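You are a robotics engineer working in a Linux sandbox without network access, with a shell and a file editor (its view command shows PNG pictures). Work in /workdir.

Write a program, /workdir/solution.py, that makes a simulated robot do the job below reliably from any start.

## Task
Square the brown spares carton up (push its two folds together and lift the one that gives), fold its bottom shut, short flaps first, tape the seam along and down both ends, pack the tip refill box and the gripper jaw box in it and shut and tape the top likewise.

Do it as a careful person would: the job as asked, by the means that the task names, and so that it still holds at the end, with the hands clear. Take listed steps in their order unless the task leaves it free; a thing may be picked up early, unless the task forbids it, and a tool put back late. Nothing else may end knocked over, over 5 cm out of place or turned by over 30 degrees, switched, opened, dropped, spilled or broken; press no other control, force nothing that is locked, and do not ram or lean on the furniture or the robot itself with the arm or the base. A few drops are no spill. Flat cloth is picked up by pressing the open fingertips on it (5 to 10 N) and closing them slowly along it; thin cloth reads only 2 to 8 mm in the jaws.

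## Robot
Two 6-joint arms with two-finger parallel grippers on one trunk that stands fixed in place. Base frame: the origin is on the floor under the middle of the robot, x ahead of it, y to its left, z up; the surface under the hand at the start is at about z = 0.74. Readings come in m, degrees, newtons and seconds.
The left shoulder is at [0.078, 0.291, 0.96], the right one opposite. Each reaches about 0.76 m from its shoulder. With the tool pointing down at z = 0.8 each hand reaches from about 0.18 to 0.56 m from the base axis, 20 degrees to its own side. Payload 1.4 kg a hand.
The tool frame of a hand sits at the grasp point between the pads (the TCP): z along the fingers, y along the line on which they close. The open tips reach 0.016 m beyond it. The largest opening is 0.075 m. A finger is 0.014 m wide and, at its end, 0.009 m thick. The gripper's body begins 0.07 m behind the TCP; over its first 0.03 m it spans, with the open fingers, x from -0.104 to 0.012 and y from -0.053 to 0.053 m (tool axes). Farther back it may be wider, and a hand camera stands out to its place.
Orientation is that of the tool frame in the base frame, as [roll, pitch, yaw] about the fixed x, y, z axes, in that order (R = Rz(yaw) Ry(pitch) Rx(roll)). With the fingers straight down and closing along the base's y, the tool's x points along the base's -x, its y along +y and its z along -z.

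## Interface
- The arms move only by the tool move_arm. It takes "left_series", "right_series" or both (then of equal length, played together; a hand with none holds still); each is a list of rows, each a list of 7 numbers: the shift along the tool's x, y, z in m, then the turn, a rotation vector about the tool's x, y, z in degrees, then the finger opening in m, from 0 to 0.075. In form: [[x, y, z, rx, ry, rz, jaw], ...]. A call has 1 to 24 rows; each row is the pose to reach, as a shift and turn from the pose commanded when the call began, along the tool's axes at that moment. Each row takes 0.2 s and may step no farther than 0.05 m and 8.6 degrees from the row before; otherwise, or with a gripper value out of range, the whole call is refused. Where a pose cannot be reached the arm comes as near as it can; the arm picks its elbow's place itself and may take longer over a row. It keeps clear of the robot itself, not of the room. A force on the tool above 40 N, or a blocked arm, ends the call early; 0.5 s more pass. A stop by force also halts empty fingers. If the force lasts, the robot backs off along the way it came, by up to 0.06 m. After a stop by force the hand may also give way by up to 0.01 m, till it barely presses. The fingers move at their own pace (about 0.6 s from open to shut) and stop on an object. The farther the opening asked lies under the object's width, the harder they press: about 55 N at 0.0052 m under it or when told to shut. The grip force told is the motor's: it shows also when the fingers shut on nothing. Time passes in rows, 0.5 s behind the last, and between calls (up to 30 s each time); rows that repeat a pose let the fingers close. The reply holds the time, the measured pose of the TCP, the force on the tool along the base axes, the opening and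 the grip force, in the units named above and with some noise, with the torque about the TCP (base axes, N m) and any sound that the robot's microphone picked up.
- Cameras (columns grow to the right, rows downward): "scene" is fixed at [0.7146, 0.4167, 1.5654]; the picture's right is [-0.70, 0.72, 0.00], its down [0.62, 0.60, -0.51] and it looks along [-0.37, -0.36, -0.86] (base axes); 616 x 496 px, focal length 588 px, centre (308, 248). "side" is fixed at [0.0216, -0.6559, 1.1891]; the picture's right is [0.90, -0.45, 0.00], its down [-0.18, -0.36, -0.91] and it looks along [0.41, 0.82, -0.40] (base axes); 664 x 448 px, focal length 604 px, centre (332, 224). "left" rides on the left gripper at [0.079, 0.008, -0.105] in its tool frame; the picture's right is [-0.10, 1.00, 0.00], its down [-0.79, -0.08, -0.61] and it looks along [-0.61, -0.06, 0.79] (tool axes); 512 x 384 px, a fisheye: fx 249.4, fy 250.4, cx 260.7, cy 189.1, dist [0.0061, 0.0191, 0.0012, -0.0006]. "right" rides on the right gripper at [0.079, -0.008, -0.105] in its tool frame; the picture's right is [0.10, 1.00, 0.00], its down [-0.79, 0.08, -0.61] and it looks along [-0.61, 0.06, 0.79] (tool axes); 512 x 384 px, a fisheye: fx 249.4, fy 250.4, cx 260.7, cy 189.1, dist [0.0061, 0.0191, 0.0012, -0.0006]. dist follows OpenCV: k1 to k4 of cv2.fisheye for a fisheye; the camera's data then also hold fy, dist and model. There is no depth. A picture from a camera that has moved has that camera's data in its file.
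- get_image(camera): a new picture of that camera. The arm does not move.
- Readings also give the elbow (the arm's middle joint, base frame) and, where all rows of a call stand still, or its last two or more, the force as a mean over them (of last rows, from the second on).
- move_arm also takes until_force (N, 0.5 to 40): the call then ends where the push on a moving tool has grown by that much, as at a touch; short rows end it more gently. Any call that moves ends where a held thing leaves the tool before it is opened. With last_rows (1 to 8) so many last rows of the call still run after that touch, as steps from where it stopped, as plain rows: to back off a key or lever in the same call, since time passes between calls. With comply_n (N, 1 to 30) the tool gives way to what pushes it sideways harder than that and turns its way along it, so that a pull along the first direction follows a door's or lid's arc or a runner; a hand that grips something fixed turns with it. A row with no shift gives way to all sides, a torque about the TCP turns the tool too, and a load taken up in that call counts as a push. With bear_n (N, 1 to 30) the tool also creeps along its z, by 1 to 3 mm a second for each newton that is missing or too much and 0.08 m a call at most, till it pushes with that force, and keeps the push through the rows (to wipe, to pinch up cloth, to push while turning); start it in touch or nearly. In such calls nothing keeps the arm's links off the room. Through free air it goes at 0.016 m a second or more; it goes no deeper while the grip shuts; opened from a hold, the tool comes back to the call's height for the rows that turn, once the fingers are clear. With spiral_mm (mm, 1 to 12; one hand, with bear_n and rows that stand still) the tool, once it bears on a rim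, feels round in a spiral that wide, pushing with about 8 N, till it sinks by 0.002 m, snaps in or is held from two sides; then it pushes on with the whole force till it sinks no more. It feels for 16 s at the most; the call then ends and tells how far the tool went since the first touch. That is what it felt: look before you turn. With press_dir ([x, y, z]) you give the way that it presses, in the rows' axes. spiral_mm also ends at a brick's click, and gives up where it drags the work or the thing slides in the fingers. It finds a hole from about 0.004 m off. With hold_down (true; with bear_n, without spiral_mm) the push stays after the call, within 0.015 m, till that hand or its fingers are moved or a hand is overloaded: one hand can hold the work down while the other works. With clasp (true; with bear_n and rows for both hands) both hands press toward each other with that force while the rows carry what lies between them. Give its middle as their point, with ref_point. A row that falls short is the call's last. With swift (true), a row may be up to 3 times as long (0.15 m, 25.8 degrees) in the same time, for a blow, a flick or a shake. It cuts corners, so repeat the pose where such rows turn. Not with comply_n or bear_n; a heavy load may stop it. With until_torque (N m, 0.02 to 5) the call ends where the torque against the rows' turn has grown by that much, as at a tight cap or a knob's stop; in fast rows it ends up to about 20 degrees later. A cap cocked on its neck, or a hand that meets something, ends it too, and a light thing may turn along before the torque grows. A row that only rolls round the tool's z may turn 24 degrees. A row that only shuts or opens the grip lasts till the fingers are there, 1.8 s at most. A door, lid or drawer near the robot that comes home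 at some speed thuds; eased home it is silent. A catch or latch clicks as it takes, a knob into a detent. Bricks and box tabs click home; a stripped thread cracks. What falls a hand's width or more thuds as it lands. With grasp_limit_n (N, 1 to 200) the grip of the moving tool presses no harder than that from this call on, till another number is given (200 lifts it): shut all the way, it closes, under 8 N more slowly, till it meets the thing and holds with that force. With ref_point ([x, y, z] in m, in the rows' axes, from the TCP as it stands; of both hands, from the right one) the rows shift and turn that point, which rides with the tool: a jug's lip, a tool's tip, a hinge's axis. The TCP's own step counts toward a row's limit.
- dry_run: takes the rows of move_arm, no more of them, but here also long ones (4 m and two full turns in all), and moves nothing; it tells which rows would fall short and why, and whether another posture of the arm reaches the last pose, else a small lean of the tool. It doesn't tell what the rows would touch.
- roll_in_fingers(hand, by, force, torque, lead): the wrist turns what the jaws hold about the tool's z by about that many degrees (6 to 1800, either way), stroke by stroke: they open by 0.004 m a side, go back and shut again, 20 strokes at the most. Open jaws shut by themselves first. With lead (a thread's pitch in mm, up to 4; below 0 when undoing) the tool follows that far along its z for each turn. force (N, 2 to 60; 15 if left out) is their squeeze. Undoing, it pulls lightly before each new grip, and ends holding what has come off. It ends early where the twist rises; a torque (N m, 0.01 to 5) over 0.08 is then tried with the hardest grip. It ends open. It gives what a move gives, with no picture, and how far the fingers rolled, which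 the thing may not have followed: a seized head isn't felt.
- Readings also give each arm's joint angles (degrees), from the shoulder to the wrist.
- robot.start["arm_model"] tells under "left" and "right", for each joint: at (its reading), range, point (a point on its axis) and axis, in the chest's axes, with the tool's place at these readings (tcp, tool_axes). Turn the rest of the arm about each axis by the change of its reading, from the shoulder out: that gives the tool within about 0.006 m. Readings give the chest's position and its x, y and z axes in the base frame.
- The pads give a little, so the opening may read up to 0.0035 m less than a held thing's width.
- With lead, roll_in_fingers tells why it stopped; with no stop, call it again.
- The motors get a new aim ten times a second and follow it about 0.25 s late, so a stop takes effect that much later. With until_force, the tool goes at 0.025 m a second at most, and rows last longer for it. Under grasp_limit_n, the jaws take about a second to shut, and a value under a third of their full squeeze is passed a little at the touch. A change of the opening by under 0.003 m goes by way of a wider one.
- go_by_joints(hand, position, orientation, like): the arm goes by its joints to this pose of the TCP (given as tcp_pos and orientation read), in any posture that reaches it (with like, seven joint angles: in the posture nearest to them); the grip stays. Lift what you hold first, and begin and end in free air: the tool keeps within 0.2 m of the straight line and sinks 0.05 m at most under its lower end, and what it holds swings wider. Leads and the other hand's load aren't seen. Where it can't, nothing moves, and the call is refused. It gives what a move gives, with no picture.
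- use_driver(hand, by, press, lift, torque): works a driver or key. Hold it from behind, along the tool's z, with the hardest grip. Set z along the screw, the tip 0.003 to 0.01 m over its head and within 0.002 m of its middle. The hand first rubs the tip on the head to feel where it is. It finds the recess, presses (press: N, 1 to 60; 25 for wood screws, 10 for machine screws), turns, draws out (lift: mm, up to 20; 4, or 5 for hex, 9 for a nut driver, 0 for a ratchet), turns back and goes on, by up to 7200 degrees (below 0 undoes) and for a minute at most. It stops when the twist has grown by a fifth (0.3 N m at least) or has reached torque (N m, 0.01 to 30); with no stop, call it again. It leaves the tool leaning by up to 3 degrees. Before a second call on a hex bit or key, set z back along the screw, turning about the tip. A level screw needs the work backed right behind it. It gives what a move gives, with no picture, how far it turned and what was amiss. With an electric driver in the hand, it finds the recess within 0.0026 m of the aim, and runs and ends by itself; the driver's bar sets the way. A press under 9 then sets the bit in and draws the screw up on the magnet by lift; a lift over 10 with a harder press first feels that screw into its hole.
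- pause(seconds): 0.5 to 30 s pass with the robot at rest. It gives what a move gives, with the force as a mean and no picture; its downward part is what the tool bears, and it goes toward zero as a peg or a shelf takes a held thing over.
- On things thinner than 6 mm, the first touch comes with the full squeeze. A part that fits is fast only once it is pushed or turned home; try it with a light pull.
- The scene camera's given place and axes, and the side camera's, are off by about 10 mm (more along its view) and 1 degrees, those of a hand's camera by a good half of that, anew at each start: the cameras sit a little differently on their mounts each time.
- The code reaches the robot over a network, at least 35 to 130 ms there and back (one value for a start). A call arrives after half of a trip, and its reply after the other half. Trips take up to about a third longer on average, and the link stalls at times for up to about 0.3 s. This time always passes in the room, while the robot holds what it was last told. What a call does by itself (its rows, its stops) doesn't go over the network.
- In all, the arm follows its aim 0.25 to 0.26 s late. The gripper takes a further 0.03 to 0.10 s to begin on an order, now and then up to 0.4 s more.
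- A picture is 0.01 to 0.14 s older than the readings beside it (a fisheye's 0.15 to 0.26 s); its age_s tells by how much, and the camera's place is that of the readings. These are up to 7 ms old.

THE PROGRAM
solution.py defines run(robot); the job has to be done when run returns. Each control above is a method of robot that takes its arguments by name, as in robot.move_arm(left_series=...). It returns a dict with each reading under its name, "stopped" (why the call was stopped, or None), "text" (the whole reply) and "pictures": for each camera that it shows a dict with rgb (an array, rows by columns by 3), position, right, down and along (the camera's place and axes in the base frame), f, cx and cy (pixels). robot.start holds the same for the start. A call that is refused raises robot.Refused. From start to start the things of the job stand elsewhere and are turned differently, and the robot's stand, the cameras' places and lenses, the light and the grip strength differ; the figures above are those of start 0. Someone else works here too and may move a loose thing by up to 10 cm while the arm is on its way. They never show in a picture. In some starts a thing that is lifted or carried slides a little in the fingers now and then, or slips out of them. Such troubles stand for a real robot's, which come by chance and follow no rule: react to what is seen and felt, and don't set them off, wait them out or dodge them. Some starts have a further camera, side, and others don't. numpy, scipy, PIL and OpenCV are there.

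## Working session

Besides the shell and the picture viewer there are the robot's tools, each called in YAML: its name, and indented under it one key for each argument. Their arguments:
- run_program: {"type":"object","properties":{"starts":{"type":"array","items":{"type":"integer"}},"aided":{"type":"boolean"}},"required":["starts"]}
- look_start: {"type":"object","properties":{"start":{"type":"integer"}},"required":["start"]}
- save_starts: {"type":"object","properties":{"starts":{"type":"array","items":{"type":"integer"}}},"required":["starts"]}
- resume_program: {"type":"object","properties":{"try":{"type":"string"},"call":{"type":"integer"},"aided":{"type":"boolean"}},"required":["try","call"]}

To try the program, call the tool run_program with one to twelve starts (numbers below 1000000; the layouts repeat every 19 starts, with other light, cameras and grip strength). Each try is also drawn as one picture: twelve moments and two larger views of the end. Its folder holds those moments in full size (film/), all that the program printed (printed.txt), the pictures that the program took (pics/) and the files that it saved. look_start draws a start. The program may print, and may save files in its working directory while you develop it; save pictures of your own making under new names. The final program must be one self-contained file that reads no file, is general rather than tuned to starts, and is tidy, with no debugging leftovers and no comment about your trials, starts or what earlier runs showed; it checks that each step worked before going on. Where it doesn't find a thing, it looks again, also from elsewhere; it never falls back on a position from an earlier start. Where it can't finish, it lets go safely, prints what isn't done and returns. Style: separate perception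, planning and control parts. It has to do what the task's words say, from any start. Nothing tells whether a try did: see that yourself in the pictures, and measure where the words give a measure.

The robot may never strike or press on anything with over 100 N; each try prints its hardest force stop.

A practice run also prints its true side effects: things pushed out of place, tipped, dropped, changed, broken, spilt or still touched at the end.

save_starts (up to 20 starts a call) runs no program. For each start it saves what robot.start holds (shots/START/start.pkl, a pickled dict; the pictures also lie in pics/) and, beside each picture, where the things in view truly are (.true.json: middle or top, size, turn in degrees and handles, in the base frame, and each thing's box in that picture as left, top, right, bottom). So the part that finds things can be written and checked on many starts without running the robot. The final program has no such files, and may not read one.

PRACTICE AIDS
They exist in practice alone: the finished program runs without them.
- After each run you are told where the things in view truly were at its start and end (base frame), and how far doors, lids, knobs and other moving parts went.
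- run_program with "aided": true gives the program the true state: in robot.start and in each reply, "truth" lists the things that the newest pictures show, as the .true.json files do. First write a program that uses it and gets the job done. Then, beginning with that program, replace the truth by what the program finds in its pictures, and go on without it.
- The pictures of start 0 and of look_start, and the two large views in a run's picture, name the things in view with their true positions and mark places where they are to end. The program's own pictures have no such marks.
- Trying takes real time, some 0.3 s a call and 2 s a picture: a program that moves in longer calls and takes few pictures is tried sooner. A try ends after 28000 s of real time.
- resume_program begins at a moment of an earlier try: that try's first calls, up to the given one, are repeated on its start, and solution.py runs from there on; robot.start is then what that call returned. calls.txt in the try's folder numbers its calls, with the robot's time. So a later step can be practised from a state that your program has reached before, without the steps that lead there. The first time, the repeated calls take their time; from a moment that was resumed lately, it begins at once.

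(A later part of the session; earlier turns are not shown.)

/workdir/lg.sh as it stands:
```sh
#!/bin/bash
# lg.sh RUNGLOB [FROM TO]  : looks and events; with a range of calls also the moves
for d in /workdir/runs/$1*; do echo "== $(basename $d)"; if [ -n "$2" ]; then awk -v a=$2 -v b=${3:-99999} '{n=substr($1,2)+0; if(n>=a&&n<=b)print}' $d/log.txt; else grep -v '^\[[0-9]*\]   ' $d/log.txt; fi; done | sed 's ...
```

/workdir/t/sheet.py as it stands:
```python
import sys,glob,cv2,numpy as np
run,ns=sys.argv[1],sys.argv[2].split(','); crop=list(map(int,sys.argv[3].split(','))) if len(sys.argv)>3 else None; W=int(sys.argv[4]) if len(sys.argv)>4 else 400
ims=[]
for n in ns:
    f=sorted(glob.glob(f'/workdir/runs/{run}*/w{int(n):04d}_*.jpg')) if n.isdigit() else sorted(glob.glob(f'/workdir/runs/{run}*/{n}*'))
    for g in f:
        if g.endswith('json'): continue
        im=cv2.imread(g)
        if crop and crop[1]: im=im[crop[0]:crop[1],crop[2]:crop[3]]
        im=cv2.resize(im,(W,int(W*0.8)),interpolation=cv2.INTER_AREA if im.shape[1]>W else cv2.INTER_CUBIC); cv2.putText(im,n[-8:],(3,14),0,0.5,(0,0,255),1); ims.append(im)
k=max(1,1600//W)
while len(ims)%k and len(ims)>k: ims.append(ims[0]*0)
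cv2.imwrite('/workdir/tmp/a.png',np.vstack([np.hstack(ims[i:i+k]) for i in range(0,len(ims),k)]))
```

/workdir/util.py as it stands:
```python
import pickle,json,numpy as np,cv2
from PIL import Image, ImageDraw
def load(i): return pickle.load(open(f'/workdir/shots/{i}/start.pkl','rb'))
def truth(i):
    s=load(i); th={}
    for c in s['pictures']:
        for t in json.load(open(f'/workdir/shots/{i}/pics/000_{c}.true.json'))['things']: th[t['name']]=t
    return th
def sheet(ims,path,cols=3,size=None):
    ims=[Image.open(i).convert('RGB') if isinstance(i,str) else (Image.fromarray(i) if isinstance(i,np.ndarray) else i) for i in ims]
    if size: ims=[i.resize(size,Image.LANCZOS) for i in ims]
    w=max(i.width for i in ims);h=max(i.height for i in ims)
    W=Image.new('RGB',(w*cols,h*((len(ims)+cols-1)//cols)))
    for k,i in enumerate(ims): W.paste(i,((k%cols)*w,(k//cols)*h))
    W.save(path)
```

```bash
cd /workdir; ./lg.sh 062_start5 274 312 | sed 's/<[a-z_]*:[0-9]*//' | cut -c1-170; ./lg.sh 062_start5 356 382 | sed 's/<[a-z_]*:[0-9]*//' | cut -c1-170; grep -n "def tape" s/f_job.py
```

```text
== 062_start5
[274] L27 measure_grasp:147 grasp 21/24 [-3.1 -0. -1.2 -0.1 2.2 -0.2]
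[275] approach:253 l e[0 0 -1] w70 F[-2 2 -1] 
[276] approach:254 r e[-1 2 0] w22 F[-2 0 -6] 
[277] approach:254 r e[-2 1 -1] w22 F[-2 0 -6] 
[278] approach:254 r e[-2 1 0] w22 F[-2 0 -5] 
[281] L28 confirm:72 carton seen 141/142 s2.6 0s [430 -34 862] y-31 up1.0 w87 48,97,54,99 0,0,0,0 err [2 3 1] 0.4 truew87 51,95,51,95 1,0,2,0
[282] tape:552 l e[-6 4 -5] w37 F[-1 1 20] | [427 -35 861] y-31 r0 p-0 w87 90,95,90,95
[284] L29 confirm:72 carton seen 173/174 s2.3 0s [428 -31 862] y-31 up1.0 w87 90,97,90,99 0,0,0,0 err [1 4 1] 0.3 truew87 90,95,90,95 1,0,2,0
[285] tape:557 r e[2 -2 -2] w22 F[1 0 -4] | [427 -35 861] y-31 r-0 p0 w87 90,95,90,95
[286] tape:558 r e[5 -1 -5] w22 F[6 -3 -5] heard: rip | [426 -35 861] y-31 r0 p-0 w87 90,95,90,95
[287] tape:559 r e[5 -3 -7] w22 F[5 -3 -5] heard: rip 
[288] tape:562 r e[-2 1 -11] w22 F[2 -1 3] heard: rip, rip | [426 -35 861] y-31 r-0 p0 w87 90,95,90,95
[289] tape:565 l e[-4 4 -2] w37 F[-2 2 7] 
[290] tape:566 l e[1 0 -3] w37 F[2 -2 1] heard: rip 
[291] tape:567 l e[3 3 -2] w0 F[-2 1 -1] 
[293] tape:568 r e[-2 2 -5] w22 F[1 0 5] heard: rip, rip 
[294] tape:569 l e[-1 2 -3] w0 F[3 -1 2] | [426 -36 861] y-31 r-0 p0 w87 90,95,90,95
[295] tape:570 l e[0 4 -8] w0 F[1 0 9] 
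[296] tape:571 r e[6 -5 10] w22 F[1 -1 -4] right hand out of reach, approached as far as the arm can: row 4 (row 4: the arm would meet the other arm; short by 0.008 m and
[297] tape:573 r e[4 -2 33] w22 F[-1 -2 -2] right hand out of reach, approached as far as the arm can: row 2 (row 2: the arm would meet the other arm; short by 0.007 m an
[298] tape:576 r e[-9 8 23] w22 F[0 -1 -4] right hand out of reach, approached as far as the arm can: row 2 (row 2: the arm would meet the other arm; short by 0.003 m and
[299] tape:576 r e[-28 20 10] w22 F[0 0 -4] right hand out of reach, approached as far as the arm can: row 1 (row 1: the arm would meet the other arm; short by 0.008 m an
[300] tape:576 r e[-54 35 -3] w22 F[0 0 -3] right hand out of reach, approached as far as the arm can: row 1 (row 1: the arm would meet the other arm; short by 0.008 m an
[301] tape:580 r e[-35 21 -24] w22 F[1 0 -4] right hand out of reach, approached as far as the arm can: row 11 (row 11: the arm would meet the robot's body; short by 0.00
[302] tape:581 l e[0 1 -13] w0 F[0 -1 1] 
[303] tape:582 l e[-7 2 1] w0 F[1 1 2] 
[306] tape:583 r e[4 -2 -2] w22 F[0 -1 -5] 
[308] put:161 r e[-3 2 -2] w22 F[1 0 -3] 
[309] put:162 r e[-6 1 -2] w22 F[0 0 -4] 
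[310] put:163 r e[0 0 -1] w22 F[-1 1 -4] 
[311] put:164 r e[1 -8 3] w22 F[0 1 0] 
[312] release:154 r e[-1 -8 2] w22 F[1 1 1] 
== 062_start5
[356] tape:558 r e[5 -1 -5] w22 F[7 -3 -5] heard: rip 
[357] tape:559 r e[6 -3 -7] w22 F[5 -4 -5] heard: rip 
[358] tape:562 r e[-2 0 -13] w22 F[3 0 3] heard: rip, rip 
[359] tape:565 l e[-14 9 -3] w37 F[-5 4 10] | [424 -39 861] y-30 r0 p-0 w87 90,95,90,95
[360] tape:566 l e[1 0 -2] w37 F[2 -2 1] | [424 -39 861] y-30 r-0 p-0 w87 90,95,90,95
[361] tape:567 l e[1 2 -1] w0 F[-3 1 -2] 
[363] tape:568 r e[-2 1 -5] w22 F[1 0 3] heard: rip, rip | [425 -39 861] y-30 r-0 p-0 w87 90,95,90,95
[364] tape:569 l e[1 4 -3] w0 F[3 0 1] | [424 -40 861] y-30 r-0 p-0 w87 90,95,90,95
[365] tape:570 l e[0 5 -8] w0 F[-4 2 9] 
[366] tape:571 r e[5 -4 -5] w22 F[-4 4 -5] 
[367] tape:573 r e[3 -3 -4] w22 F[-5 2 0] heard: rip | [424 -39 861] y-30 r-0 p-0 w87 90,95,90,95
[368] tape:576 r e[3 -1 1] w22 F[-3 2 -5] | [424 -40 861] y-30 r-0 p-0 w87 90,95,90,95
[369] tape:576 r e[-9 5 -7] w22 F[-2 2 -6] right hand out of reach, approached as far as the arm can: row 2 (row 2: the arm would meet the other arm; short by 0.005 m and
[370] tape:576 r e[-35 20 -20] w22 F[-3 2 -5] right hand out of reach, approached as far as the arm can: row 1 (row 1: the arm would meet the other arm; short by 0.008 m 
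[371] tape:580 r e[-17 7 -54] w22 F[0 0 -4] right hand out of reach, approached as far as the arm can: row 15 (row 15: the arm would meet the robot's body; short by 0.007
[372] tape:581 l e[2 2 -7] w0 F[3 -2 0] | [424 -40 861] y-30 r-0 p-0 w87 90,94,90,95
[373] tape:582 l e[-6 2 1] w0 F[1 0 1] 
[376] tape:583 r e[4 -1 -1] w22 F[-1 -1 -5] heard: snap 
[378] put:161 r e[-2 2 -3] w22 F[0 1 -3] 
[379] put:162 r e[-7 2 -3] w22 F[0 0 -3] 
[380] put:163 r e[-1 1 -3] w22 F[-2 1 -3] 
[381] put:163 r e[3 0 0] w22 F[0 0 -6] 
[382] put:163 r e[-1 0 0] w22 F[0 0 -5] 
540:    def tape(self):
```

```bash
cd /workdir; ./lg.sh 062_start5 650 678 | sed 's/<[a-z_]*:[0-9]*//' | cut -c1-170;  ./lg.sh 062_start5 1022 1200 | sed 's/<[a-z_]*:[0-9]*//' | grep -v "view\|put\|pick\|release"| cut -c1-150 | head -60
```

```text
== 062_start5
[650] L69 confirm:72 carton seen 164/166 s2.4 1s [427 -36 862] y-30 up1.0 w88 90,97,90,99 0,0,0,0 err [1 1 1] 0.2 truew87 90,94,90,95 -0,0,2,0
[651] tape:557 r e[1 -2 -6] w22 F[2 0 -4] 
[652] tape:558 r e[4 -2 -4] w22 F[6 -4 -5] heard: rip 
[653] tape:559 r e[6 -3 -7] w22 F[5 -3 -6] heard: rip 
[654] tape:562 r e[-1 0 -12] w22 F[3 0 3] heard: rip, rip | [426 -37 861] y-30 r0 p0 w87 90,94,90,95
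[655] tape:565 l e[-16 7 -3] w38 F[-3 2 10] 
[656] tape:566 l e[1 -1 -2] w38 F[3 0 0] 
[657] tape:567 l e[2 3 -2] w0 F[-3 1 -1] 
[659] tape:568 r e[-2 2 -3] w22 F[1 0 3] heard: rip, rip 
[660] tape:569 l e[0 4 -3] w0 F[2 0 2] | [425 -38 861] y-30 r-0 p0 w87 90,94,90,95
[661] tape:570 l e[0 5 -8] w0 F[0 0 10] 
[662] tape:571 r e[6 -4 9] w22 F[1 0 -6] right hand out of reach, approached as far as the arm can: row 4 (row 4: the arm would meet the other arm; short by 0.006 m and 1
[663] tape:573 r e[1 5 5] w22 F[1 0 -3] 
[664] tape:576 r e[-7 10 2] w22 F[0 1 -5] right hand out of reach, approached as far as the arm can: row 4 (row 4: the arm would meet the other arm; short by 0.006 m and 
[665] tape:576 r e[-27 21 -13] w22 F[-1 1 -5] right hand out of reach, approached as far as the arm can: row 1 (row 1: the arm would meet the other arm; short by 0.008 m 
[666] tape:576 r e[-53 36 -26] w22 F[0 0 -6] right hand out of reach, approached as far as the arm can: row 1 (row 1: the arm would meet the other arm; short by 0.007 m a
[667] tape:580 r e[26 -9 13] w22 F[-1 1 -6] right hand out of reach, approached as far as the arm can: row 1 (row 1: the arm would meet the other arm; short by 0.023 m an
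[668] tape:581 l e[11 -8 -28] w0 F[-1 1 11] left hand out of reach, approached as far as the arm can: row 1 (row 1: the arm would meet the other arm; short by 0.012 m and
[669] tape:582 l e[-1 -8 -27] w0 F[1 -1 0] | [426 1 861] y-12 r0 p0 w87 90,94,90,95
[672] tape:583 r e[4 0 -3] w22 F[-2 -1 -6] | [428 1 861] y-13 r0 p0 w87 90,94,90,95
[674] put:161 r e[-3 2 -2] w22 F[0 1 -2] | [428 1 860] y-13 r0 p-0 w87 90,94,90,95
[675] put:162 r e[-6 2 -2] w22 F[-1 0 -3] 
[676] put:163 r e[0 0 -2] w22 F[-2 0 -4] 
[677] put:164 r e[-3 0 0] w22 F[0 1 2] 
[678] release:154 r e[-3 0 0] w22 F[0 1 5] 
== 062_start5
[1022] tape:552 l e[-10 1 -6] w37 F[-1 1 18] | [423 -37 792] y-33 r0 p0 w92 89,95,90,90
[1024] L109 confirm:72 carton seen 130/130 s2.5 0s [424 -32 795] y-32 up1.0 w91 90,97,90,84 90,97,90,99 err [0 4 2] 0.7 truew92 89,95,90,90 90,90,90,9
[1025] tape:557 r e[1 -1 0] w22 F[0 0 -3] | [423 -36 792] y-33 r-0 p-0 w92 90,95,90,90
[1026] tape:558 r e[4 0 -3] w22 F[6 -2 -5] heard: rip 
[1027] tape:559 r e[5 0 -3] w22 F[6 -3 -6] heard: rip 
[1028] tape:562 r e[-3 0 -13] w22 F[2 0 3] heard: rip, rip 
[1029] tape:565 l e[-8 0 -3] w37 F[-2 2 8] 
[1030] tape:566 l e[-1 1 -2] w37 F[1 -1 0] 
[1031] tape:567 l e[4 3 -1] w0 F[-3 0 0] 
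[1033] tape:568 r e[-3 1 -6] w22 F[1 -2 3] heard: rip, rip, rip 
[1034] tape:569 l e[0 1 5] w0 F[2 -1 1] 
[1035] tape:570 l e[0 8 -10] w0 F[1 0 10] 
[1036] tape:571 r e[4 -4 -8] w22 F[-4 4 -5] heard: rip, rip 
[1037] tape:573 r e[3 -3 -6] w22 F[-4 3 -1] heard: rip 
[1038] tape:576 r e[2 0 -2] w22 F[-3 4 -5] 
[1039] tape:576 r e[2 -1 0] w22 F[-3 4 -4] heard: snap | [423 -37 792] y-33 r-0 p-0 w92 90,95,90,90
[1040] tape:580 r e[0 -1 -3] w22 F[0 -2 -3] 
[1041] tape:581 l e[-1 4 -7] w0 F[2 -2 0] 
[1042] tape:582 l e[-5 1 1] w0 F[1 0 1] 
[1043] tape:583 r e[4 -1 -3] w22 F[-2 -1 -6] 
[1055] L110 find:62 tape gun seen 149/176 s2.5 0s [240 -593 769] y-1 err [2 -7 0] 0.7
[1061] L111 find:62 carton seen 223/238 s2.1 1s [425 -36 795] y-32 up1.0 w92 90,97,90,84 90,97,90,99 err [2 0 3] 1.0 truew92 90,95,90,90 90,97,90,90
[1061] tape [100. 100. 0.]
[1066] L112 find:62 carton seen 430/478 s1.5 1s [425 -37 795] y-32 up1.0 w92 90,97,90,84 90,97,90,99 err [2 0 3] 0.8 truew92 90,95,90,90 90,97,90,90
[1066] tape [100. 100. 30.]
[1071] L113 find:62 carton seen 621/702 s1.2 2s [425 -37 795] y-32 up1.0 w92 90,97,90,84 90,97,90,99 err [2 0 3] 0.7 truew92 90,95,90,90 90,97,90,90
[1071] tape [100. 100. 30.]
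[1071] INTERRUPTED check_tape:602 the tape did not take everywhere
[1071] END 1810s cpu 256
```

```bash
cd /workdir; cat s/b_models.py; cat t/env.py
```

```text
# ======================================================================================================
# Models
# ======================================================================================================

TABLE = 0.74
HANDS = ('left', 'right')
SIDE = {'left': 1, 'right': -1}
OTHER = {'left': 'right', 'right': 'left'}
JOINTS = [0, 1, 3, 4, 5, 6]                 # the third of the seven readings is no joint
JAW_OPEN = 0.075
FINGER_END = 0.016                          # how far the fingers reach beyond the TCP
FINGER_THICK = 0.009
UPPER_ARM = 6                               # how many spheres stand for the upper arm

PALM_SPHERES = np.array(
    [(x, y, -0.07, 0.011) for x in np.linspace(-0.085, 0.002, 5) for y in np.linspace(-0.043, 0.043, 5)]
    + [(-0.044, 0, z, 0.031) for z in (-0.105, -0.13, -0.155, -0.18)]
    + [(-0.083, 0, -0.09, 0.016), (0.05, 0, -0.115, 0.008), (0.03, 0, -0.117, 0.008), (0.01, 0, -0.12, 0.008),
       (0.083, 0, -0.11, 0.021)])
FINGER_SPHERES = np.array([(x, 0, z, 0.005) for x, z in (
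    (0.002, 0.011), (-0.002, 0.011), (0.003, -0.005), (0.004, -0.02), (0.005, -0.035), (0.006, -0.05),
    (-0.013, -0.002), (-0.027, -0.016), (-0.043, -0.03), (-0.062, -0.043), (-0.085, -0.053),
    (-0.02, -0.035), (-0.04, -0.05))])


def placed_spheres(T, spheres):
    return np.c_[apply(T, spheres[:, :3]), spheres[:, 3]]


class Kinematics:
    """One arm's chain of six joints, in the base frame."""

    def __init__(self, model, chest):
        self.at = np.array(model['at'])[JOINTS]
        self.low, self.high = np.array(model['range'])[JOINTS].T
        self.points = np.array(model['point'])[JOINTS] + chest
        self.axes = unit(np.array(model['axis'])[JOINTS])
        self.skews = np.array([skew(axis) for axis in self.axes])
        tool_axes = np.array(model['tool_axes'])
        self.tool = pose(axes(tool_axes[2], tool_axes[0]), np.array(model['tcp']) + chest)

    def chain(self, q):
        """The tool's pose, and a point on the axis of each joint with that axis."""
        turn = (q - self.at)[:, None, None]
        turns = np.eye(3) + sin(turn) * self.skews + (1 - cos(turn)) * self.skews @ self.skews
        R, p, points, directions = np.eye(3), NONE, [], []
        for point, axis, r in zip(self.points, self.axes, turns):
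            points.append(R @ point + p)
            directions.append(R @ axis)
            R = R @ r
            p = points[-1] - R @ point
        return pose(R, p) @ self.tool, np.array(points), np.array(directions)

    def forward(self, q):
        return self.chain(q)[0]

    def jacobian(self, q):
        T, points, directions = self.chain(q)
        return T, np.vstack([np.cross(directions, T[:3, 3] - points).T, directions.T])

    def inverse(self, goal, q, steps=60):
        """The joint angles near q that come nearest to a pose, and by how much they miss it."""
        q = np.array(q, float)
        for _ in range(steps):
            T, J = self.jacobian(q)
            error = np.r_[goal[:3, 3] - T[:3, 3], 0.2 * rotvec(goal[:3, :3] @ T[:3, :3].T)]
            if length(error) < 1e-4:
                break
            J[3:] *= 0.2
            step = np.degrees(np.linalg.solve(J.T @ J + 1e-4 * np.eye(6), J.T @ error))
            q, before = np.clip(q + step * min(1, 20 / abs(step).max()), self.low, self.high), q
            if abs(q - before).max() < 1e-3:
                break
        return q, length(error)

    def ease(self, q, miss=0.0):
        """How many degrees a posture is from the joints' limits and from a stretched elbow."""
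        return min((q - self.low).min(), (self.high - q).min(), q[2] - 20) - 1000 * miss

    def solve(self, goal, q):
        """As inverse, but from other postures too where the one near q falls short."""
        tries = []
        for seed in [q] + [[20, 10, 110, 30, 90, roll] for roll in (0, 80, -80)]:
            tries.append(self.inverse(goal, seed, 30))
            if tries[-1][1] < 1e-3:
                break
        return min(tries, key=lambda tried: tried[1])

    def spheres(self, q, jaw):
        """Spheres that fill the fingers, the palm, the wrist, the forearm and, last, the upper arm."""
        T, P, A = self.chain(q)
        out = np.array([0, jaw / 2 + 0.005, 0, 0])
        hand = np.vstack([FINGER_SPHERES + out, FINGER_SPHERES - out, PALM_SPHERES])
        links = [(*(P[4] + A[4] * t), r) for t, r in ((0, 0.032), (0.03, 0.032), (-0.07, 0.022))]
        links += [(*(P[3] + A[3] * t), 0.034) for t in (-0.01, 0.01)]
        links += [(*((P[3] + P[4] - A[4] * 0.04) / 2), 0.033)]
        links += [(*(P[3] + (P[2] - P[3]) * t), 0.036) for t in np.linspace(0.15, 1, 7)]
        links += [(*P[2], 0.06)] + [(*(P[1] + (P[2] - P[1]) * t), 0.045) for t in np.linspace(0.8, 0, UPPER_ARM - 1)]
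        return np.vstack([placed_spheres(T, hand), links])


class Solid:
    """A convex prism of one colour: a counterclockwise polygon in x and y, drawn out along z."""

    def __init__(self, outline, half_height, colour):
        outline = np.array(outline, float)
        n = len(outline)
        sides = unit(np.roll(outline, -1, axis=0) - outline)
        self.colour = colour
        self.corners = np.vstack([np.c_[outline, np.full(n, z)] for z in (-half_height, half_height)])
        self.half = abs(self.corners).max(axis=0)
        self.normals = np.vstack([np.c_[sides[:, 1], -sides[:, 0], np.zeros(n)], -Z, Z])
        self.offsets = (self.corners @ self.normals.T).max(axis=0)
        marks = []
        for i in range(n):
            j = (i + 1) % n
            for a, b, faces in ((i, j, (i, n)), (i + n, j + n, (i, n + 1)), (j, j + n, (i, j))):
                edge = self.corners[b] - self.corners[a]
                count = int(round(length(edge) / 0.008))
                marks += [(self.corners[a] + edge * (k + 0.5) / count, unit(edge), faces) for k in range(count)]
        self.marks, self.mark_directions, self.mark_faces = map(np.array, zip(*marks))

    def entry(self, T, origin, rays):
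        """How far each ray goes before it meets this solid at pose T."""
        normals = self.normals @ T[:3, :3].T
        room = self.offsets - normals @ (origin - T[:3, 3])
        rate = rays @ normals.T + 1e-12
        enter = np.where(rate < 0, room / rate, 0).max(axis=1)
        leave = np.where(rate > 0, room / rate, np.inf).min(axis=1)
        return np.where(enter < leave, enter, np.inf)


@lru_cache(maxsize=None)
def block(x, y, z, colour=None):
    return Solid([(x / 2, y / 2), (-x / 2, y / 2), (-x / 2, -y / 2), (x / 2, -y / 2)], z / 2, colour)


def disc(radius, height, colour=None):
    return Solid([(radius * cos(a), radius * sin(a)) for a in range(0, 360, 15)], height / 2, colour)


ROBOT_STAND = [(block(0.326, 0.88, 0.116), pose(p=[0, 0, 0.8])), (block(0.06, 0.06, 0.8), pose(p=[-0.035, 0, 1.2])),
               (block(0.09, 0.09, 0.08), pose(p=[0.06, 0.3, 0.89])),
               (block(0.09, 0.09, 0.08), pose(p=[0.06, -0.3, 0.89]))]
TABLE_TOP = (block(0.9, 2.0, 0.2), pose(p=[0.6, 0, TABLE - 0.1]))
ON_TABLE = {'x': 0.03, 'y': 0.03, 'yaw': 15}                 # the ways in which a thing may be off, and how far
IN_FINGERS = {'x': 0.012, 'y': 0.0015, 'z': 0.007, 'roll': 1, 'pitch': 3, 'yaw': 1}    # in the tool's axes


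# How a thing is held: its width between the fingers, the grip's force, its weight and where that acts, and its bulk.
Grip = namedtuple('Grip', 'width force weight balance spheres')


class Thing:
    """Something made of solids, with a pose T and the angles of its hinges."""
    period = 360                            # the turn about the vertical after which it looks the same

    def __init__(self, name, parts, T=np.eye(4), grip=None):
        self.name, self.T, self.grip, self.angles, self.resting = name, T, grip, {}, True
        self._parts = parts

    def parts(self):
        return self._parts

    def freedoms(self):
        return ON_TABLE

    def solids(self):
        return [(solid, self.T @ T) for solid, T in self.parts()]

    def corners(self):
        return np.vstack([apply(T, solid.corners) for solid, T in self.solids()])

    def at(self, T=None, resting=None, angles=()):
        """A copy at another pose or with other angles; one that rests is set down on the table."""
        other = copy.copy(self)
        other.T = self.T if T is None else T
        other.resting = self.resting if resting is None else resting
        other.angles = {**self.angles, **dict(angles)}
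        if other.resting:
            other.T = shifted(other.T, Z * (TABLE - other.corners()[:, 2].min()))
        return other

    def fallen(self):
        """The ways in which it may lie after a fall from where it is."""
        return [self.at(level(self.T[:3, 3], yaw_of(self.T)), resting=True)]

    def nudged(self, steps):
        """A copy that is shifted and turned along the base's axes, and bent, by the named steps."""
        step = twist(np.array([steps.get(name, 0.0) for name in IN_FINGERS]))
        angles = {name: angle + steps[name] for name, angle in self.angles.items() if name in steps}
        return self.at(pose(step[:3, :3] @ self.T[:3, :3], self.T[:3, 3] + step[:3, 3]), angles=angles)


def solids_of(things):
    return [solid for thing in things for solid in thing.solids()]


LONG, WIDE, BOARD, FLAP, SLOT = 0.21, 0.14, 0.0039, 0.0712, 0.003
WALLS = ('front', 'right', 'back', 'left')
HINGE = {'front': 0.0507, 'back': 0.0507, 'left': 0.0468, 'right': 0.0468}
ENDS = {'upper': 1, 'lower': -1}
FACING = {'front': 'back', 'back': 'front', 'left': 'left', 'right': 'right', 'upper': 'lower', 'lower': 'upper'}
LYING = pose(rot(X, 90))


class Carton(Thing):
    """Axes: x along the long walls to the right wall, y from the front to the back wall, z to the upper end.

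    The angle 'wall' lies between the front and the left wall. A flap's angle is 0 in line with its wall
    and 90 when shut. The flat carton lies on its front wall, with the upper end toward the robot.
    """

    def __init__(self):
        super().__init__('carton', None, level(NONE, -90) @ LYING)
        self.angles = {'wall': 2.0, **{flap: 0.0 for flap in product(ENDS, WALLS)}}

    def parts(self):
        across = X * cos(self.angles['wall']) + Y * sin(self.angles['wall'])
        walls = {'front': (-across * WIDE / 2, X, -Y, LONG), 'back': (across * WIDE / 2, X, Y, LONG),
                 'left': (-X * LONG / 2, across, skew(Z) @ across, WIDE),
                 'right': (X * LONG / 2, across, -skew(Z) @ across, WIDE)}
        parts = []
        for name, (middle, along, out, width) in walls.items():
            parts.append((block(width, 2 * HINGE[name], BOARD, 'card'),
                          pose(axes(out, along), middle + out * BOARD / 2)))
            for end, sign in ENDS.items():
                fold = self.angles[end, name]
                reach = sign * Z * cos(fold) - out * sin(fold)
                face = out * cos(fold) + sign * Z * sin(fold)
                centre = middle + sign * Z * HINGE[name] + reach * FLAP / 2 + face * BOARD / 2
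                parts.append((block(width - 2 * SLOT, FLAP, BOARD, 'card'), pose(axes(face, along), centre)))
        return parts

    def freedoms(self):
        if self.angles['wall'] < 5:
            return ON_TABLE
        if abs(self.T[2, 2]) < 0.5:
            return {**ON_TABLE, 'wall': 8}
        end = 'upper' if self.T[2, 2] > 0 else 'lower'
        return {**ON_TABLE, 'wall': 4, **{(end, name): 8 for name in WALLS if self.angles[end, name] < 75}}

    def flap(self, name):
        return self.angles['upper', name]

    def laid(self, footing, wall):
        """A copy that lies on a footing with its walls at this angle."""
        return self.at(footing @ pose(p=X * cos(wall) * WIDE / 2) @ LYING, angles={'wall': wall})

    def folded(self, **flaps):
        """A copy with the named upper flaps at other angles."""
        return self.at(angles={('upper', name): angle for name, angle in flaps.items()})

    def renamed(self):
        """The same carton with upper and lower, and front and back, exchanged."""
        angles = {(FACING[end], FACING[name]): self.angles[end, name] for end, name in product(ENDS, WALLS)}
        return self.at(self.T @ pose(rot(X, 180)), angles={'wall': 180 - self.angles['wall'], **angles})

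    def footing(self):
        """Of a lying carton: a level frame on the table under the middle of the front wall."""
        middle = self.T[:3, 3] - self.T[:3, 0] * cos(self.angles['wall']) * WIDE / 2
        return level([*middle[:2], TABLE], yaw_of(self.T))

    def rim(self):
        """Of a standing carton: a level frame on its axis at the height of the upper long hinges."""
        return level(self.T[:3, 3] + Z * HINGE['front'], yaw_of(self.T))


class Box(Thing):
    period = 180

    def __init__(self, name, size, colour):
        spheres = np.array([(x, 0, 0, 0.03) for x in np.linspace(-1, 1, 4) * (size[0] / 2 - 0.015)])
        super().__init__(name, [(block(*size, colour), np.eye(4))], grip=Grip(size[1], 25, 1.0, NONE, spheres))
        self.size, self.colour = np.array(size), colour

    def fallen(self):
        flat, = super().fallen()
        return [flat, Box(self.name, self.size[[0, 2, 1]], self.colour).at(flat.T)]


ROLLER = 0.0125                             # radius of the tape gun's roller
HANDLE, HANDLE_WAY = np.array([0.001, 0.2325, -0.002]), unit([-0.132, 0.991, 0])
GUN_SPHERES = np.array(
    [(0, 0, z, 0.013) for z in (-0.018, 0, 0.018)] + [(0.024, 0.014, z, 0.006) for z in (-0.022, 0, 0.022)]
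    + [(0.044 + 0.036 * cos(a), 0.113 + 0.036 * sin(a), z, 0.018) for a in range(0, 360, 45) for z in (-0.011, 0.011)]
    + [(0.007, y, z, 0.014) for y in (0.03, 0.06) for z in (-0.016, 0.016)]
    + [(0, y, 0, 0.018) for y in np.linspace(0.17, 0.28, 6)])


def tape_gun():
    """Axes: the origin in the roller, x to the side where the tape trails, y to the handle, z along the roller."""
    return Thing('tape gun', [
        (disc(0.054, 0.0495, 'tape'), pose(p=[0.044, 0.113, 0])),
        (disc(0.037, 0.002, 'blue'), pose(p=[0.044, 0.113, 0.026])),
        (block(0.131, 0.0195, 0.0285, 'blue'), pose(axes(Z, HANDLE_WAY), HANDLE)),
        (block(0.044, 0.06, 0.058), pose(p=[0.008, 0.016, 0])),
        (block(0.03, 0.03, 0.048), pose(p=[0.02, 0.06, 0]))],
        grip=Grip(0.022, 200, 4.3, np.array([0.035, 0.125, 0]), GUN_SPHERES))


def leaflet():
    """A printed sheet that leans back on its stand. Axes: x along its foot, y to its back."""
    return Thing('leaflet', [(block(0.42, 0.306, 0.002, 'paper'), pose(rot(X, 60), [0, -0.02, 0.1325])),
                             (block(0.40, 0.08, 0.18), pose(p=[0, 0.055, 0.09]))], level(NONE, -90))
import sys,glob,pickle,time,json,os; sys.path.insert(0,'/workdir')
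for f in sorted(glob.glob('/workdir/s/[a-z]_*.py')): exec(compile(open(f).read(),f,'exec'))
from util import load,truth,sheet
from PIL import Image
np.set_printoptions(precision=1,suppress=True,linewidth=190)
S0=load(0); K={h:Kinematics(S0['arm_model'][h],np.array(S0['chest position'])) for h in HANDS}
def robot_spheres(r): return np.vstack([K[h].spheres(np.array(r[h+'_joint angles'])[JOINTS],r[h+'_grip_width']) for h in HANDS])
def overlay(p,rgb,things,scale=1,all=False):
    im=cv2.resize(rgb,None,fx=scale,fy=scale,interpolation=cv2.INTER_CUBIC)
    for t in things:
        n,o,c=outline(p,t,[x for x in things if x is not t]); M=marks_of(t)
        if all:
            for q in p.project(M): cv2.circle(im,tuple(np.round((q+.5)*scale-.5).astype(int)),0,(0,255,255),-1)
        if len(n)<1: continue
        m,_=find_edges(p,M[n],o,c,3)
        for q,k in zip(p.project(M[n]),m): cv2.circle(im,tuple(np.round((q+.5)*scale-.5).astype(int)),1,(0,255,0) if abs(k)<1.5 else (255,0,0),-1)
    return im
def true_things(t):
    out={}
    if 'brown spares carton' in t:
        c=t['brown spares carton']; yaw=c['yaw']; yaw=wrapped(yaw+90,180)-90
        if 'brown spares carton right wall' in t: d=np.subtract(t['brown spares carton right wall']['centre'],c['centre']); yaw=np.degrees(np.arctan2(d[1],d[0]))
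        out['carton']=Carton().at(level(c['centre'],yaw)@pose(p=[0.07,0,0])@LYING)
    for n,s,c in(('tip refill box',(0.135,0.052,0.042),'yellow'),('gripper jaw box',(0.125,0.05,0.036),'blue')):
        if n in t: out[n]=Box(n,s,c).at(level(t[n]['centre'],t[n]['yaw']))
    if 'blue tape gun' in t: g=t['blue tape gun']; out['tape gun']=tape_gun().at(level(g['centre'],g['yaw']+82)@pose(p=[-0.031,-0.147,0]))
    if 'leaflet' in t: out['leaflet']=leaflet().at(level(t['leaflet']['centre'],t['leaflet']['yaw']))
    return out

G1=np.ones(3,np.float32)
def err(a,b): d=a.T[:3,3]-b.T[:3,3]; return f"{1000*d[0]:.0f},{1000*d[1]:.0f},{wrapped(yaw_of(a.T)-yaw_of(b.T),a.period):.0f}"
class Loader(pickle.Unpickler):
    def persistent_load(s,n): return globals().get(n)
def ld(run,name): return Loader(open(glob.glob(f'/workdir/runs/{run}*/{name}.pkl')[0],'rb')).load()
def look(run,n):
    D=ld(run,f'look{n:03d}'); D['P']=[Picture(*a) for a in D['pictures']]; return D
def mm(v): return np.round(1000*np.asarray(v)).astype(int)
def show(D,things=None,gain=1.3,crop=(100,400,100,500)):
    things=things or [D['thing']]; r=fit(D['P'],things[:1],[things[0].freedoms()],D['others']); ims=[]
    for p,T in zip(D['P'],r.cameras):
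        p=copy.copy(p); p.T=T; im=overlay(p,np.clip(p.rgb*gain,0,255).astype(np.uint8),list(r.things)+things[1:]+list(D['others']))
        if im.shape[0]>400: a,b,c,d=crop; im=cv2.resize(im[a:b,c:d],(512,384))
        ims.append(im)
    while len(ims)%3 and len(ims)>3: ims.append(ims[0]*0)
    Image.fromarray(np.vstack([np.hstack(ims[i:i+3]) for i in range(0,len(ims),3)])).save('/workdir/tmp/a.png'); return r
```

```bash
cd /workdir; cat s/a_geometry.py | sed -n 1,109p; ls t; cat t/mock.py
```

```text
"""Squares up a flat carton, shuts and tapes its bottom, packs two boxes in it, and shuts and tapes its top.

The file has six parts: geometry, models of the robot and the things, perception, planning, control and
the job that ties them together. Lengths are in metres, angles in degrees and forces in newtons.
"""
import copy
import re
from collections import namedtuple
from functools import lru_cache
from itertools import product

import cv2
import numpy as np
from scipy.optimize import least_squares
from scipy.spatial.transform import Rotation


# ======================================================================================================
# Geometry
# ======================================================================================================

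X, Y, Z = np.eye(3)
NONE = np.zeros(3)


def sin(degrees):
    return np.sin(np.radians(degrees))


def cos(degrees):
    return np.cos(np.radians(degrees))


def length(vectors):
    return np.linalg.norm(vectors, axis=-1)


def unit(vectors):
    vectors = np.asarray(vectors, float)
    return vectors / np.maximum(length(vectors), 1e-12)[..., None]


def wrapped(degrees, period=360):
    return (degrees + period / 2) % period - period / 2


def skew(v):
    return np.array([[0, -v[2], v[1]], [v[2], 0, -v[0]], [-v[1], v[0], 0]])


def rot(axis, degrees):
    K = skew(unit(axis))
    return np.eye(3) + sin(degrees) * K + (1 - cos(degrees)) * K @ K


def rotvec(R):
    return Rotation.from_matrix(R).as_rotvec()


def axes(z, x):
    """The rotation with this z axis and its x axis as near to x as can be."""
    z = unit(z)
    x = unit(x - z * np.dot(x, z))
    return np.column_stack([x, skew(z) @ x, z])


def pose(R=np.eye(3), p=NONE):
    T = np.eye(4)
    T[:3, :3], T[:3, 3] = R, p
    return T


def level(p, yaw):
    return pose(rot(Z, yaw), p)


def inv(T):
    return pose(T[:3, :3].T, -T[:3, :3].T @ T[:3, 3])


def apply(T, points):
    return np.asarray(points) @ T[:3, :3].T + T[:3, 3]


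def shifted(T, by):
    return pose(T[:3, :3], T[:3, 3] + by)


def yaw_of(T):
    return np.degrees(np.arctan2(T[1, 0], T[0, 0]))


def twist(step):
    """The pose that a shift and a rotation vector in degrees stand for."""
    return pose(rot(step[3:], length(step[3:])), step[:3])


def untwist(T):
    return np.r_[T[:3, 3], np.degrees(rotvec(T[:3, :3]))]


def between(A, B, share):
    return A @ twist(share * untwist(inv(A) @ B))


def apart(A, B):
    """The distance and the angle between two poses."""
    step = untwist(inv(A) @ B)
    return length(step[:3]), length(step[3:])
a.py
cal.py
env.py
f1.py
f2.py
g1.py
g2.py
lay.py
mock.py
p1.py
p2.py
p3.py
sheet.py
station.py
unroll.py
exec(open('/workdir/t/env.py').read())
FOUND=pickle.load(open('/workdir/tmp/found.pkl','rb'))
LOW=[]
class Mock:
    class Refused(Exception): pass
    def __init__(s,i):
        s.start=load(i); s.cur=dict(s.start); s.n=0; s.job=None; s.notes={}; s.pics=0
        s.cmd={h:pose(Rotation.from_euler('xyz',s.start[h+'_orientation'],degrees=True).as_matrix(),s.start[h+'_tcp_pos']) for h in K}
    def note(s,kind,val):
        f=sys._getframe(1); names=[]
        while f:
            if f.f_code.co_filename.endswith('f_job.py') and f.f_code.co_name not in('attempt','run','<lambda>'): names.append(f'{f.f_code.co_name}:{f.f_lineno}')
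            f=f.f_back
        k=('<'.join(names[:2]),kind); s.notes[k]=min(s.notes.get(k,9e9),val)
    def move_arm(s,**kw):
        s.cur=dict(s.cur,pictures={},stopped=None,text=''); s.n+=1
        track={h:[(np.array(s.cur[h+'_joint angles'])[JOINTS],s.cur[h+'_grip_width'])] for h in K}
        for h in K:
            rows=kw.get(h+'_series')
            if not rows: continue
            q=track[h][0][0]; P=np.eye(4)
            for r in rows:
                D=twist(np.array(r[:6])); d,a=apart(P,D); P=D
                assert d<=0.05 and a<=8.6
                q,e=K[h].inverse(s.cmd[h]@D,q); track[h].append((q,r[6]))
                if e>2e-3: s.note(h+' unreachable',-1000*e)
            s.cmd[h]=T=s.cmd[h]@D; w=r[6]; arm=s.job.arms[h]
            if w==0 and 'grasp_limit_n' in kw: w=min((t for t in s.job.others() if t.grip),key=lambda t:length(t.corners().mean(0)-T[:3,3])).grip.width
            elif arm.load: w=arm.load.grip.width
            s.cur.update({h+'_tcp_pos':list(T[:3,3]),h+'_orientation':list(Rotation.from_matrix(T[:3,:3]).as_euler('xyz',degrees=True)),h+'_joint angles':list(np.insert(q,2,0)),h+'_grip_width':w})
            e=K[h].inverse(arm.aim,arm.q_aim)[1]
            if e>2e-3: s.note(h+' aim unreachable',-1000*e)
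        held=[a.load.name for a in s.job.arms.values() if a.load]; caller=sys._getframe(3).f_code.co_name
        spaces={t.name:Space(t.solids()) for t in s.job.things.values() if t.name not in held and t.name not in s.job.packed and not(t.grip and t.T[2,3]>0.7 and length((t.T-s.job.carton.T)[:2,3])<0.06) and (t.name!='carton' and t.name not in s.job.doubts or caller=='travel')}
        for i in range(1,max(map(len,track.values()))):
            S={}
            for h in K:
                q,w=track[h][min(i,len(track[h])-1)]; arm=s.job.arms[h]; S[h]=K[h].spheres(q,w)
                if arm.load: S[h]=np.vstack([placed_spheres(K[h].forward(q)@inv(arm.load.grasp),arm.load.grip.spheres),S[h]])
                if len(track[h])>1:
                    for n,sp in spaces.items():
                        g=sp.gaps(S[h][:-UPPER_ARM])
                        if g[:-3].min()<0.008: s.note(h+' near '+n,1000*g[:-3].min())
                    g=Space([]).gaps(S[h][:-UPPER_ARM])[:2].min()
                    if g<0.005: s.note(h+' near stand',1000*g)
            if caller!='travel' and not s.job.unseen and sys._getframe(3).f_code.co_name not in('pick','put','release','pack','drag') and sys._getframe(4).f_code.co_name not in('pick','put','release','pack','drag') and not held:
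                for h in K: LOW.append((sys._getframe(3).f_code.co_name,S[h][S[h][:,2]-S[h][:,3]<0.812]))
            g=gap_between(*S.values())
            if g<0.004: s.note("arms",1000*g)
        s.cur['t']+=0.5+0.2*(max(map(len,track.values()))-1); return s.cur
    def pause(s,seconds): s.cur['t']+=seconds; return s.cur
class Cams:
    def __init__(s,r): s.r=r; s.mounts={'left':0,'right':0,'scene':camera_pose(r.start['pictures']['scene'])}
    def take(s,n): s.r.pics+=1
def layout(i):
    T=true_things(truth(i))
    for n,t in(('carton',Carton()),('leaflet',leaflet()),('tape gun',tape_gun()),(REFILLS,Box(REFILLS,(0.135,0.052,0.042),'yellow')),(JAWS,Box(JAWS,(0.125,0.05,0.036),'blue'))):
        if n not in T:
            if FOUND[i,n][0,3]<2: T[n]=t.at(FOUND[i,n])
            else: print('no',n)
    return T
def seen_grasp(p,m,t,g): return g
def taped_shares(*a): return np.ones(3)
def shows_inside(*a): return True
def locate(pictures,guesses,*a): return guesses[0],'seen'
_route=route
def route(*a,**k):
    r=_route(*a,**k)
    if r[0]>0.005: M.note('route lack '+a[0].name,-1000*r[0])
    return r
class MockJob(Job):
    def __init__(s,robot):
        _Job.__init__(s,robot); robot.job=s; s.cameras=Cams(robot)
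    def calibrate(s):
        s.things[CARTON]=carton=TT[CARTON]; s.find(CARTON); space=s.space()
        for hand,arm in s.arms.items():
            s.rig.travel(space,**{OTHER[hand]:at_rest(OTHER[hand])}); P=calibration_poses(arm,s.arms[OTHER[hand]],carton.T[:3,3],space)
            if len(P)<9: M.note('few views',len(P))
            for T in P: s.rig.travel(space,**{hand:T})
    def survey(s):
        for x,y in((0.4,0.42),(0.6,0.18)):
            if len(s.view({hand:(x,y*SIDE[hand],TABLE) for hand in HANDS}))<3: M.note('no survey view',x)
        s.things.update(TT); s.unseen=[]
    def shift(s,name,*a):
        b=s.things[name]; _Job.shift(s,name,*a); print(' shift',name,err(s.things[name],b),end=';')
    def push_folds(s):
        s.things[CARTON]=s.carton.laid(s.carton.footing(),11); _Job.push_folds(s)
    def attempt(s,step): return step()
_Job=Job; Job=MockJob
for i in map(int,sys.argv[1].split(',')):
    M=Mock(i); TT=layout(i); t0=time.time(); print('==',i,end=' ')
    try: run(M)
    finally:
        print(f'   calls {M.n} pics {M.pics} t {M.cur["t"]:.0f} cpu {time.time()-t0:.0f} gun {err(M.job.things[GUN],TT[GUN])} place {M.job.carton.T[:2,3].round(3).tolist()}')
        for (w,k),v in M.notes.items(): print('  ',w,k,round(v))
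pickle.dump(LOW,open('/workdir/tmp/low.pkl','wb'))
```

```bash
cd /workdir; ./lg.sh 062_start3 66 140 | sed 's/<[a-z_]*:[0-9]*//' | grep -v "view:" | cut -c1-260 | head -50; python3 t/sheet.py 062_start3 film/00,film/06,film/11 0,0,0,0 500
```

```text
== 062_start3
[66] L4 find:62 leaflet seen 516/539 s1.7 7s [715 173 741] y-91 err [5 6 0] 0.5
[66] L5 find:62 tape gun seen 182/223 s2.5 6s [283 -437 769] y-0 err [7 -7 0] 1.3
[66] L6 find:62 tip refill box seen 202/202 s2.4 4s [436 357 761] y96 err [-1 2 0] 0.6
[66] L7 find:62 gripper jaw box seen 160/183 s2.5 0s [503 -284 758] y23 err [4 -2 0] 1.0
[66] STEP square the carton up 128s cpu 40
[67] pick:132 l e[-4 0 -1] w75 F[-2 0 0] | [371 73 746] y-126 r90 p0 w2 0,-0,0,0
[69] L8 confirm:72 tip refill box seen 96/96 s2.7 0s [436 357 761] y96 err [-1 2 0] 0.4
[70] pick:135 l e[-3 0 -2] w75 F[0 0 1] 
[71] pick:136 l e[1 1 -2] w75 F[0 0 1] 
[72] pick:136 l e[0 0 -1] w75 F[-2 0 1] 
[73] pick:137 l e[-2 0 -1] w51 F[-3 -1 -2] 
[74] pick:141 l e[2 1 -1] w51 F[0 1 -2] 
[75] put:161 l e[-4 3 0] w51 F[-2 -1 -1] 
[76] put:162 l e[-2 4 0] w51 F[-1 0 0] 
[77] put:163 l e[2 3 0] w51 F[-3 0 -1] 
[78] put:163 l e[1 -1 0] w51 F[-3 0 -1] 
[79] put:164 l e[1 -2 1] w51 F[0 -1 3] 
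[80] release:154 l e[1 -3 1] w51 F[0 0 1] 
[81] release:155 l e[0 -3 -2] w75 F[-1 0 1] 
[82] put:167 l e[0 -3 -3] w75 F[0 1 -1] 
[85] L9 find:62 tip refill box seen 102/102 s2.8 0s [442 394 761] y97 err [0 3 0] 0.0
[86] pick:132 r e[-3 1 2] w75 F[-3 0 0] 
[88] L10 confirm:72 gripper jaw box seen 71/71 s2.6 0s [504 -285 758] y-157 err [6 -2 0] 0.5
[89] pick:135 r e[0 2 14] w75 F[2 0 8] | [371 73 746] y-126 r90 p0 w2 0,0,0,0
[90] pick:136 r e[1 3 12] w75 F[1 4 13] 
[91] pick:136 r e[1 3 11] w75 F[-1 4 15] 
[92] pick:136 r e[1 1 10] w75 F[-1 4 18] 
[93] pick:137 r e[8 -8 11] w0 F[0 1 17] 
[93] INTERRUPTED pick:139 the grasp of the gripper jaw box failed
[95] back_off:205 l e[-2 -4 0] w75 F[0 0 -1] r e[8 -8 11] w0 F[-1 1 17] 
[96] back_off:208 r e[-4 -2 -7] w0 F[-1 0 -2] 
[103] L11 find:62 gripper jaw box seen 132/132 s2.7 3s [560 -303 758] y-160 err [4 -1 0] 0.4
[104] pick:132 r e[15 -15 10] w75 F[-5 1 0] 
[109] L12 confirm:72 gripper jaw box seen 52/52 s3.2 0s [561 -301 758] y-161 err [4 0 0] 0.3
[110] pick:135 r e[-1 -2 0] w75 F[0 0 0] 
[111] pick:136 r e[0 0 -2] w75 F[-3 0 1] 
[112] pick:136 r e[4 0 1] w75 F[-3 0 0] 
[113] pick:136 r e[-1 -1 0] w75 F[1 0 0] 
[114] pick:137 r e[-5 0 -3] w49 F[0 -1 3] 
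[115] pick:141 r e[-1 1 -6] w49 F[0 -1 -2] 
[116] put:161 r e[-5 0 -1] w49 F[-4 1 -3] 
[117] put:162 r e[-1 0 -1] w49 F[0 0 0] 
[118] put:164 r e[-1 0 0] w49 F[1 1 0] 
[119] release:154 r e[1 0 -1] w49 F[0 0 3] 
[120] release:155 r e[1 -1 -1] w75 F[0 1 0] 
[121] put:167 r e[2 0 -3] w75 F[0 1 0] 
[124] L13 find:62 gripper jaw box seen 52/52 s3.3 0s [613 -363 758] y-159 err [10 -3 0] 0.7
[126] pick:132 r e[24 -62 23] w50 F[0 -1 0] right hand out of reach, approached as far as the arm can: row 3 (row 3: the arm would meet the other arm; short by 0.021 m and 1.0 degrees) 
[130] L14 confirm:72 tape gun seen 68/73 s3.4 0s [284 -438 769] y1 err [8 -8 0] 2.4
```

View /workdir/tmp/a.png

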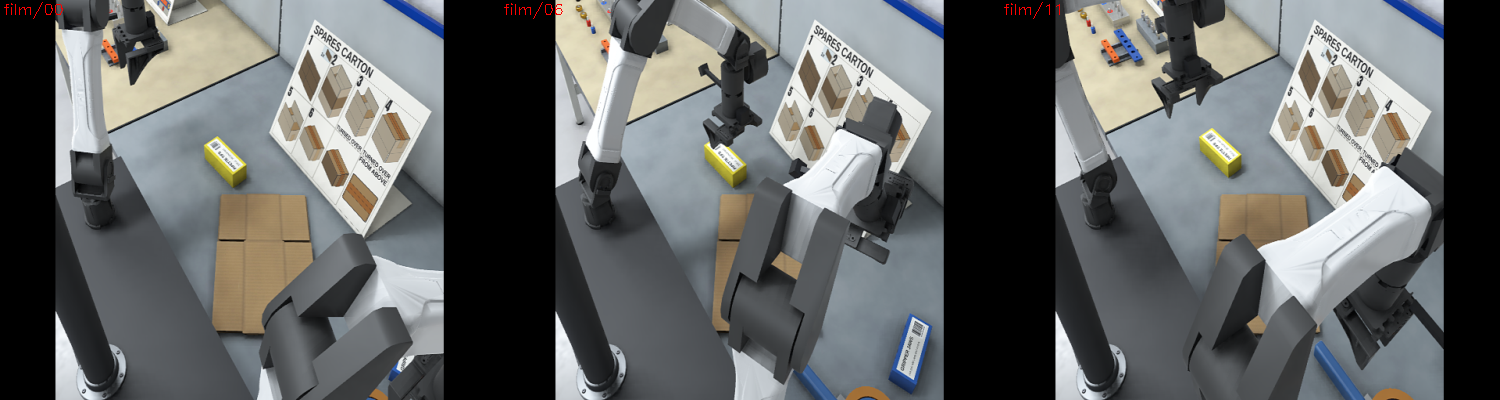

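```bash
cd /workdir; W=420 ./lg.sh 062_start3 125 200 | sed 's/<[a-z_]*:[0-9]*//' | head -32 | cut -c1-330; ls runs/062_start3 | head -30; sed -n 124,130p runs/062_start3/calls.txt | cut -c1-400
```

```text
== 062_start3
[126] pick:132 r e[24 -62 23] w50 F[0 -1 0] right hand out of reach, approached as far as the arm can: row 3 (row 3: the arm would meet the other arm; short by 0.021 m and 1.0 degrees) 
[130] L14 confirm:72 tape gun seen 68/73 s3.4 0s [284 -438 769] y1 err [8 -8 0] 2.4
[131] pick:135 r e[22 -64 44] w49 F[-7 6 23] 
[132] pick:136 r e[20 -61 40] w50 F[-5 3 36] 
[135] INTERRUPTED pick:136 stopped in row 2 (right hand): the force on the tool passed its limit at 45 N (the readings are from after the
[135] pick:136 r e[0 -2 2] w50 F[-1 2 5] 
[137] back_off:205 l e[0 0 0] w75 F[0 -1 0] r e[0 -2 2] w50 F[-1 0 0] 
[138] back_off:208 r e[5 -13 -41] w50 F[0 0 -1] right hand out of reach, approached as far as the arm can: row 2 (row 2: the arm would meet the other arm; short by 0.017 m and 1.0 degrees) 
[139] view:51 l e[148 127 0] w75 F[0 0 0] left hand out of reach, approached as far as the arm can: row 1 (row 1: the arm would meet the other arm; short by 0.023 m and 4.0 degrees) 
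[143] L15 find:62 tape gun seen 29/29 s5.5 0s [292 -440 769] y0 err [14 -10 0] 1.3
[144] pick:132 r e[11 -55 2] w50 F[0 -1 -1] right hand out of reach, approached as far as the arm can: row 1 (row 1: the arm would meet the other arm; short by 0.01 m and 4.0 degrees) 
[148] L16 confirm:72 tape gun seen 51/61 s3.5 0s [283 -436 769] y1 err [5 -6 0] 2.0
[149] pick:135 r e[35 -85 48] w49 F[-6 5 25] 
[150] pick:136 r e[31 -77 39] w50 F[4 -10 27] 
[153] INTERRUPTED pick:136 stopped in row 1 (right hand): the arm was blocked (hand on something outside); the commanded pose is now the 
[153] pick:136 r e[1 -2 2] w49 F[-1 0 2] 
[155] back_off:205 l e[0 0 0] w75 F[-1 0 0] r e[1 -2 2] w50 F[-1 -1 3] 
[156] back_off:208 r e[2 -9 -22] w50 F[0 0 -1] right hand out of reach, approached as far as the arm can: row 3 (row 3: the arm would meet the other arm; short by 0.009 m and 0.0 degrees) 
[157] view:51 l e[149 125 0] w75 F[1 0 0] left hand out of reach, approached as far as the arm can: row 1 (row 1: the arm would meet the other arm; short by 0.023 m and 4.0 degrees) 
[161] L17 find:62 tape gun seen 48/50 s3.9 3s [313 -459 769] y-3 err [12 -8 0] 1.3
[162] pick:132 r e[-19 -50 21] w50 F[0 0 -1] right hand out of reach, approached as far as the arm can: row 1 (row 1: the arm would meet the other arm; short by 0.024 m and 4.0 degrees) 
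[166] L18 confirm:72 tape gun seen 60/80 s3.0 0s [306 -454 769] y-3 err [5 -4 0] 1.2
[167] pick:135 r e[4 -66 42] w50 F[-2 2 8] 
[168] pick:136 r e[7 -59 38] w50 F[-4 0 22] 
[171] INTERRUPTED pick:136 stopped in row 3 (right hand): the arm was blocked (hand on something outside); the commanded pose is now the 
[171] pick:136 r e[0 -3 2] w49 F[-2 0 2] 
[173] back_off:205 l e[1 0 0] w75 F[1 1 0] r e[0 -2 2] w49 F[0 -2 2] 
[174] back_off:208 r e[2 -18 -51] w49 F[-1 0 -1] right hand out of reach, approached as far as the arm can: row 1 (row 1: the arm would meet the other arm; short by 0.012 m and 1.0 degrees) 
[178] INTERRUPTED view:51 a pose was out of reach
[178] view:51 l e[0 0 0] w75 F[0 0 0] 
[180] back_off:205 l e[0 0 0] w75 F[-1 0 0] r e[0 0 -1] w49 F[0 0 0] 
calib.pkl
calls.txt
film
film.png
log.txt
look001.pkl
look002.pkl
look003.pkl
look004.pkl
look005.pkl
look006.pkl
look007.pkl
look008.pkl
look009.pkl
look010.pkl
look011.pkl
look012.pkl
look013.pkl
look014.pkl
look015.pkl
look016.pkl
look017.pkl
look018.pkl
look019.pkl
look020.pkl
moves.pkl
pics
printed.txt
solution.py
state0000.pkl
124 240.0 s move_arm
125 241.2 s move_arm
126 242.0 s go_by_joints
127 242.2 s get_image
128 242.4 s get_image
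129 244.3 s move_arm
130 245.3 s move_arm
```

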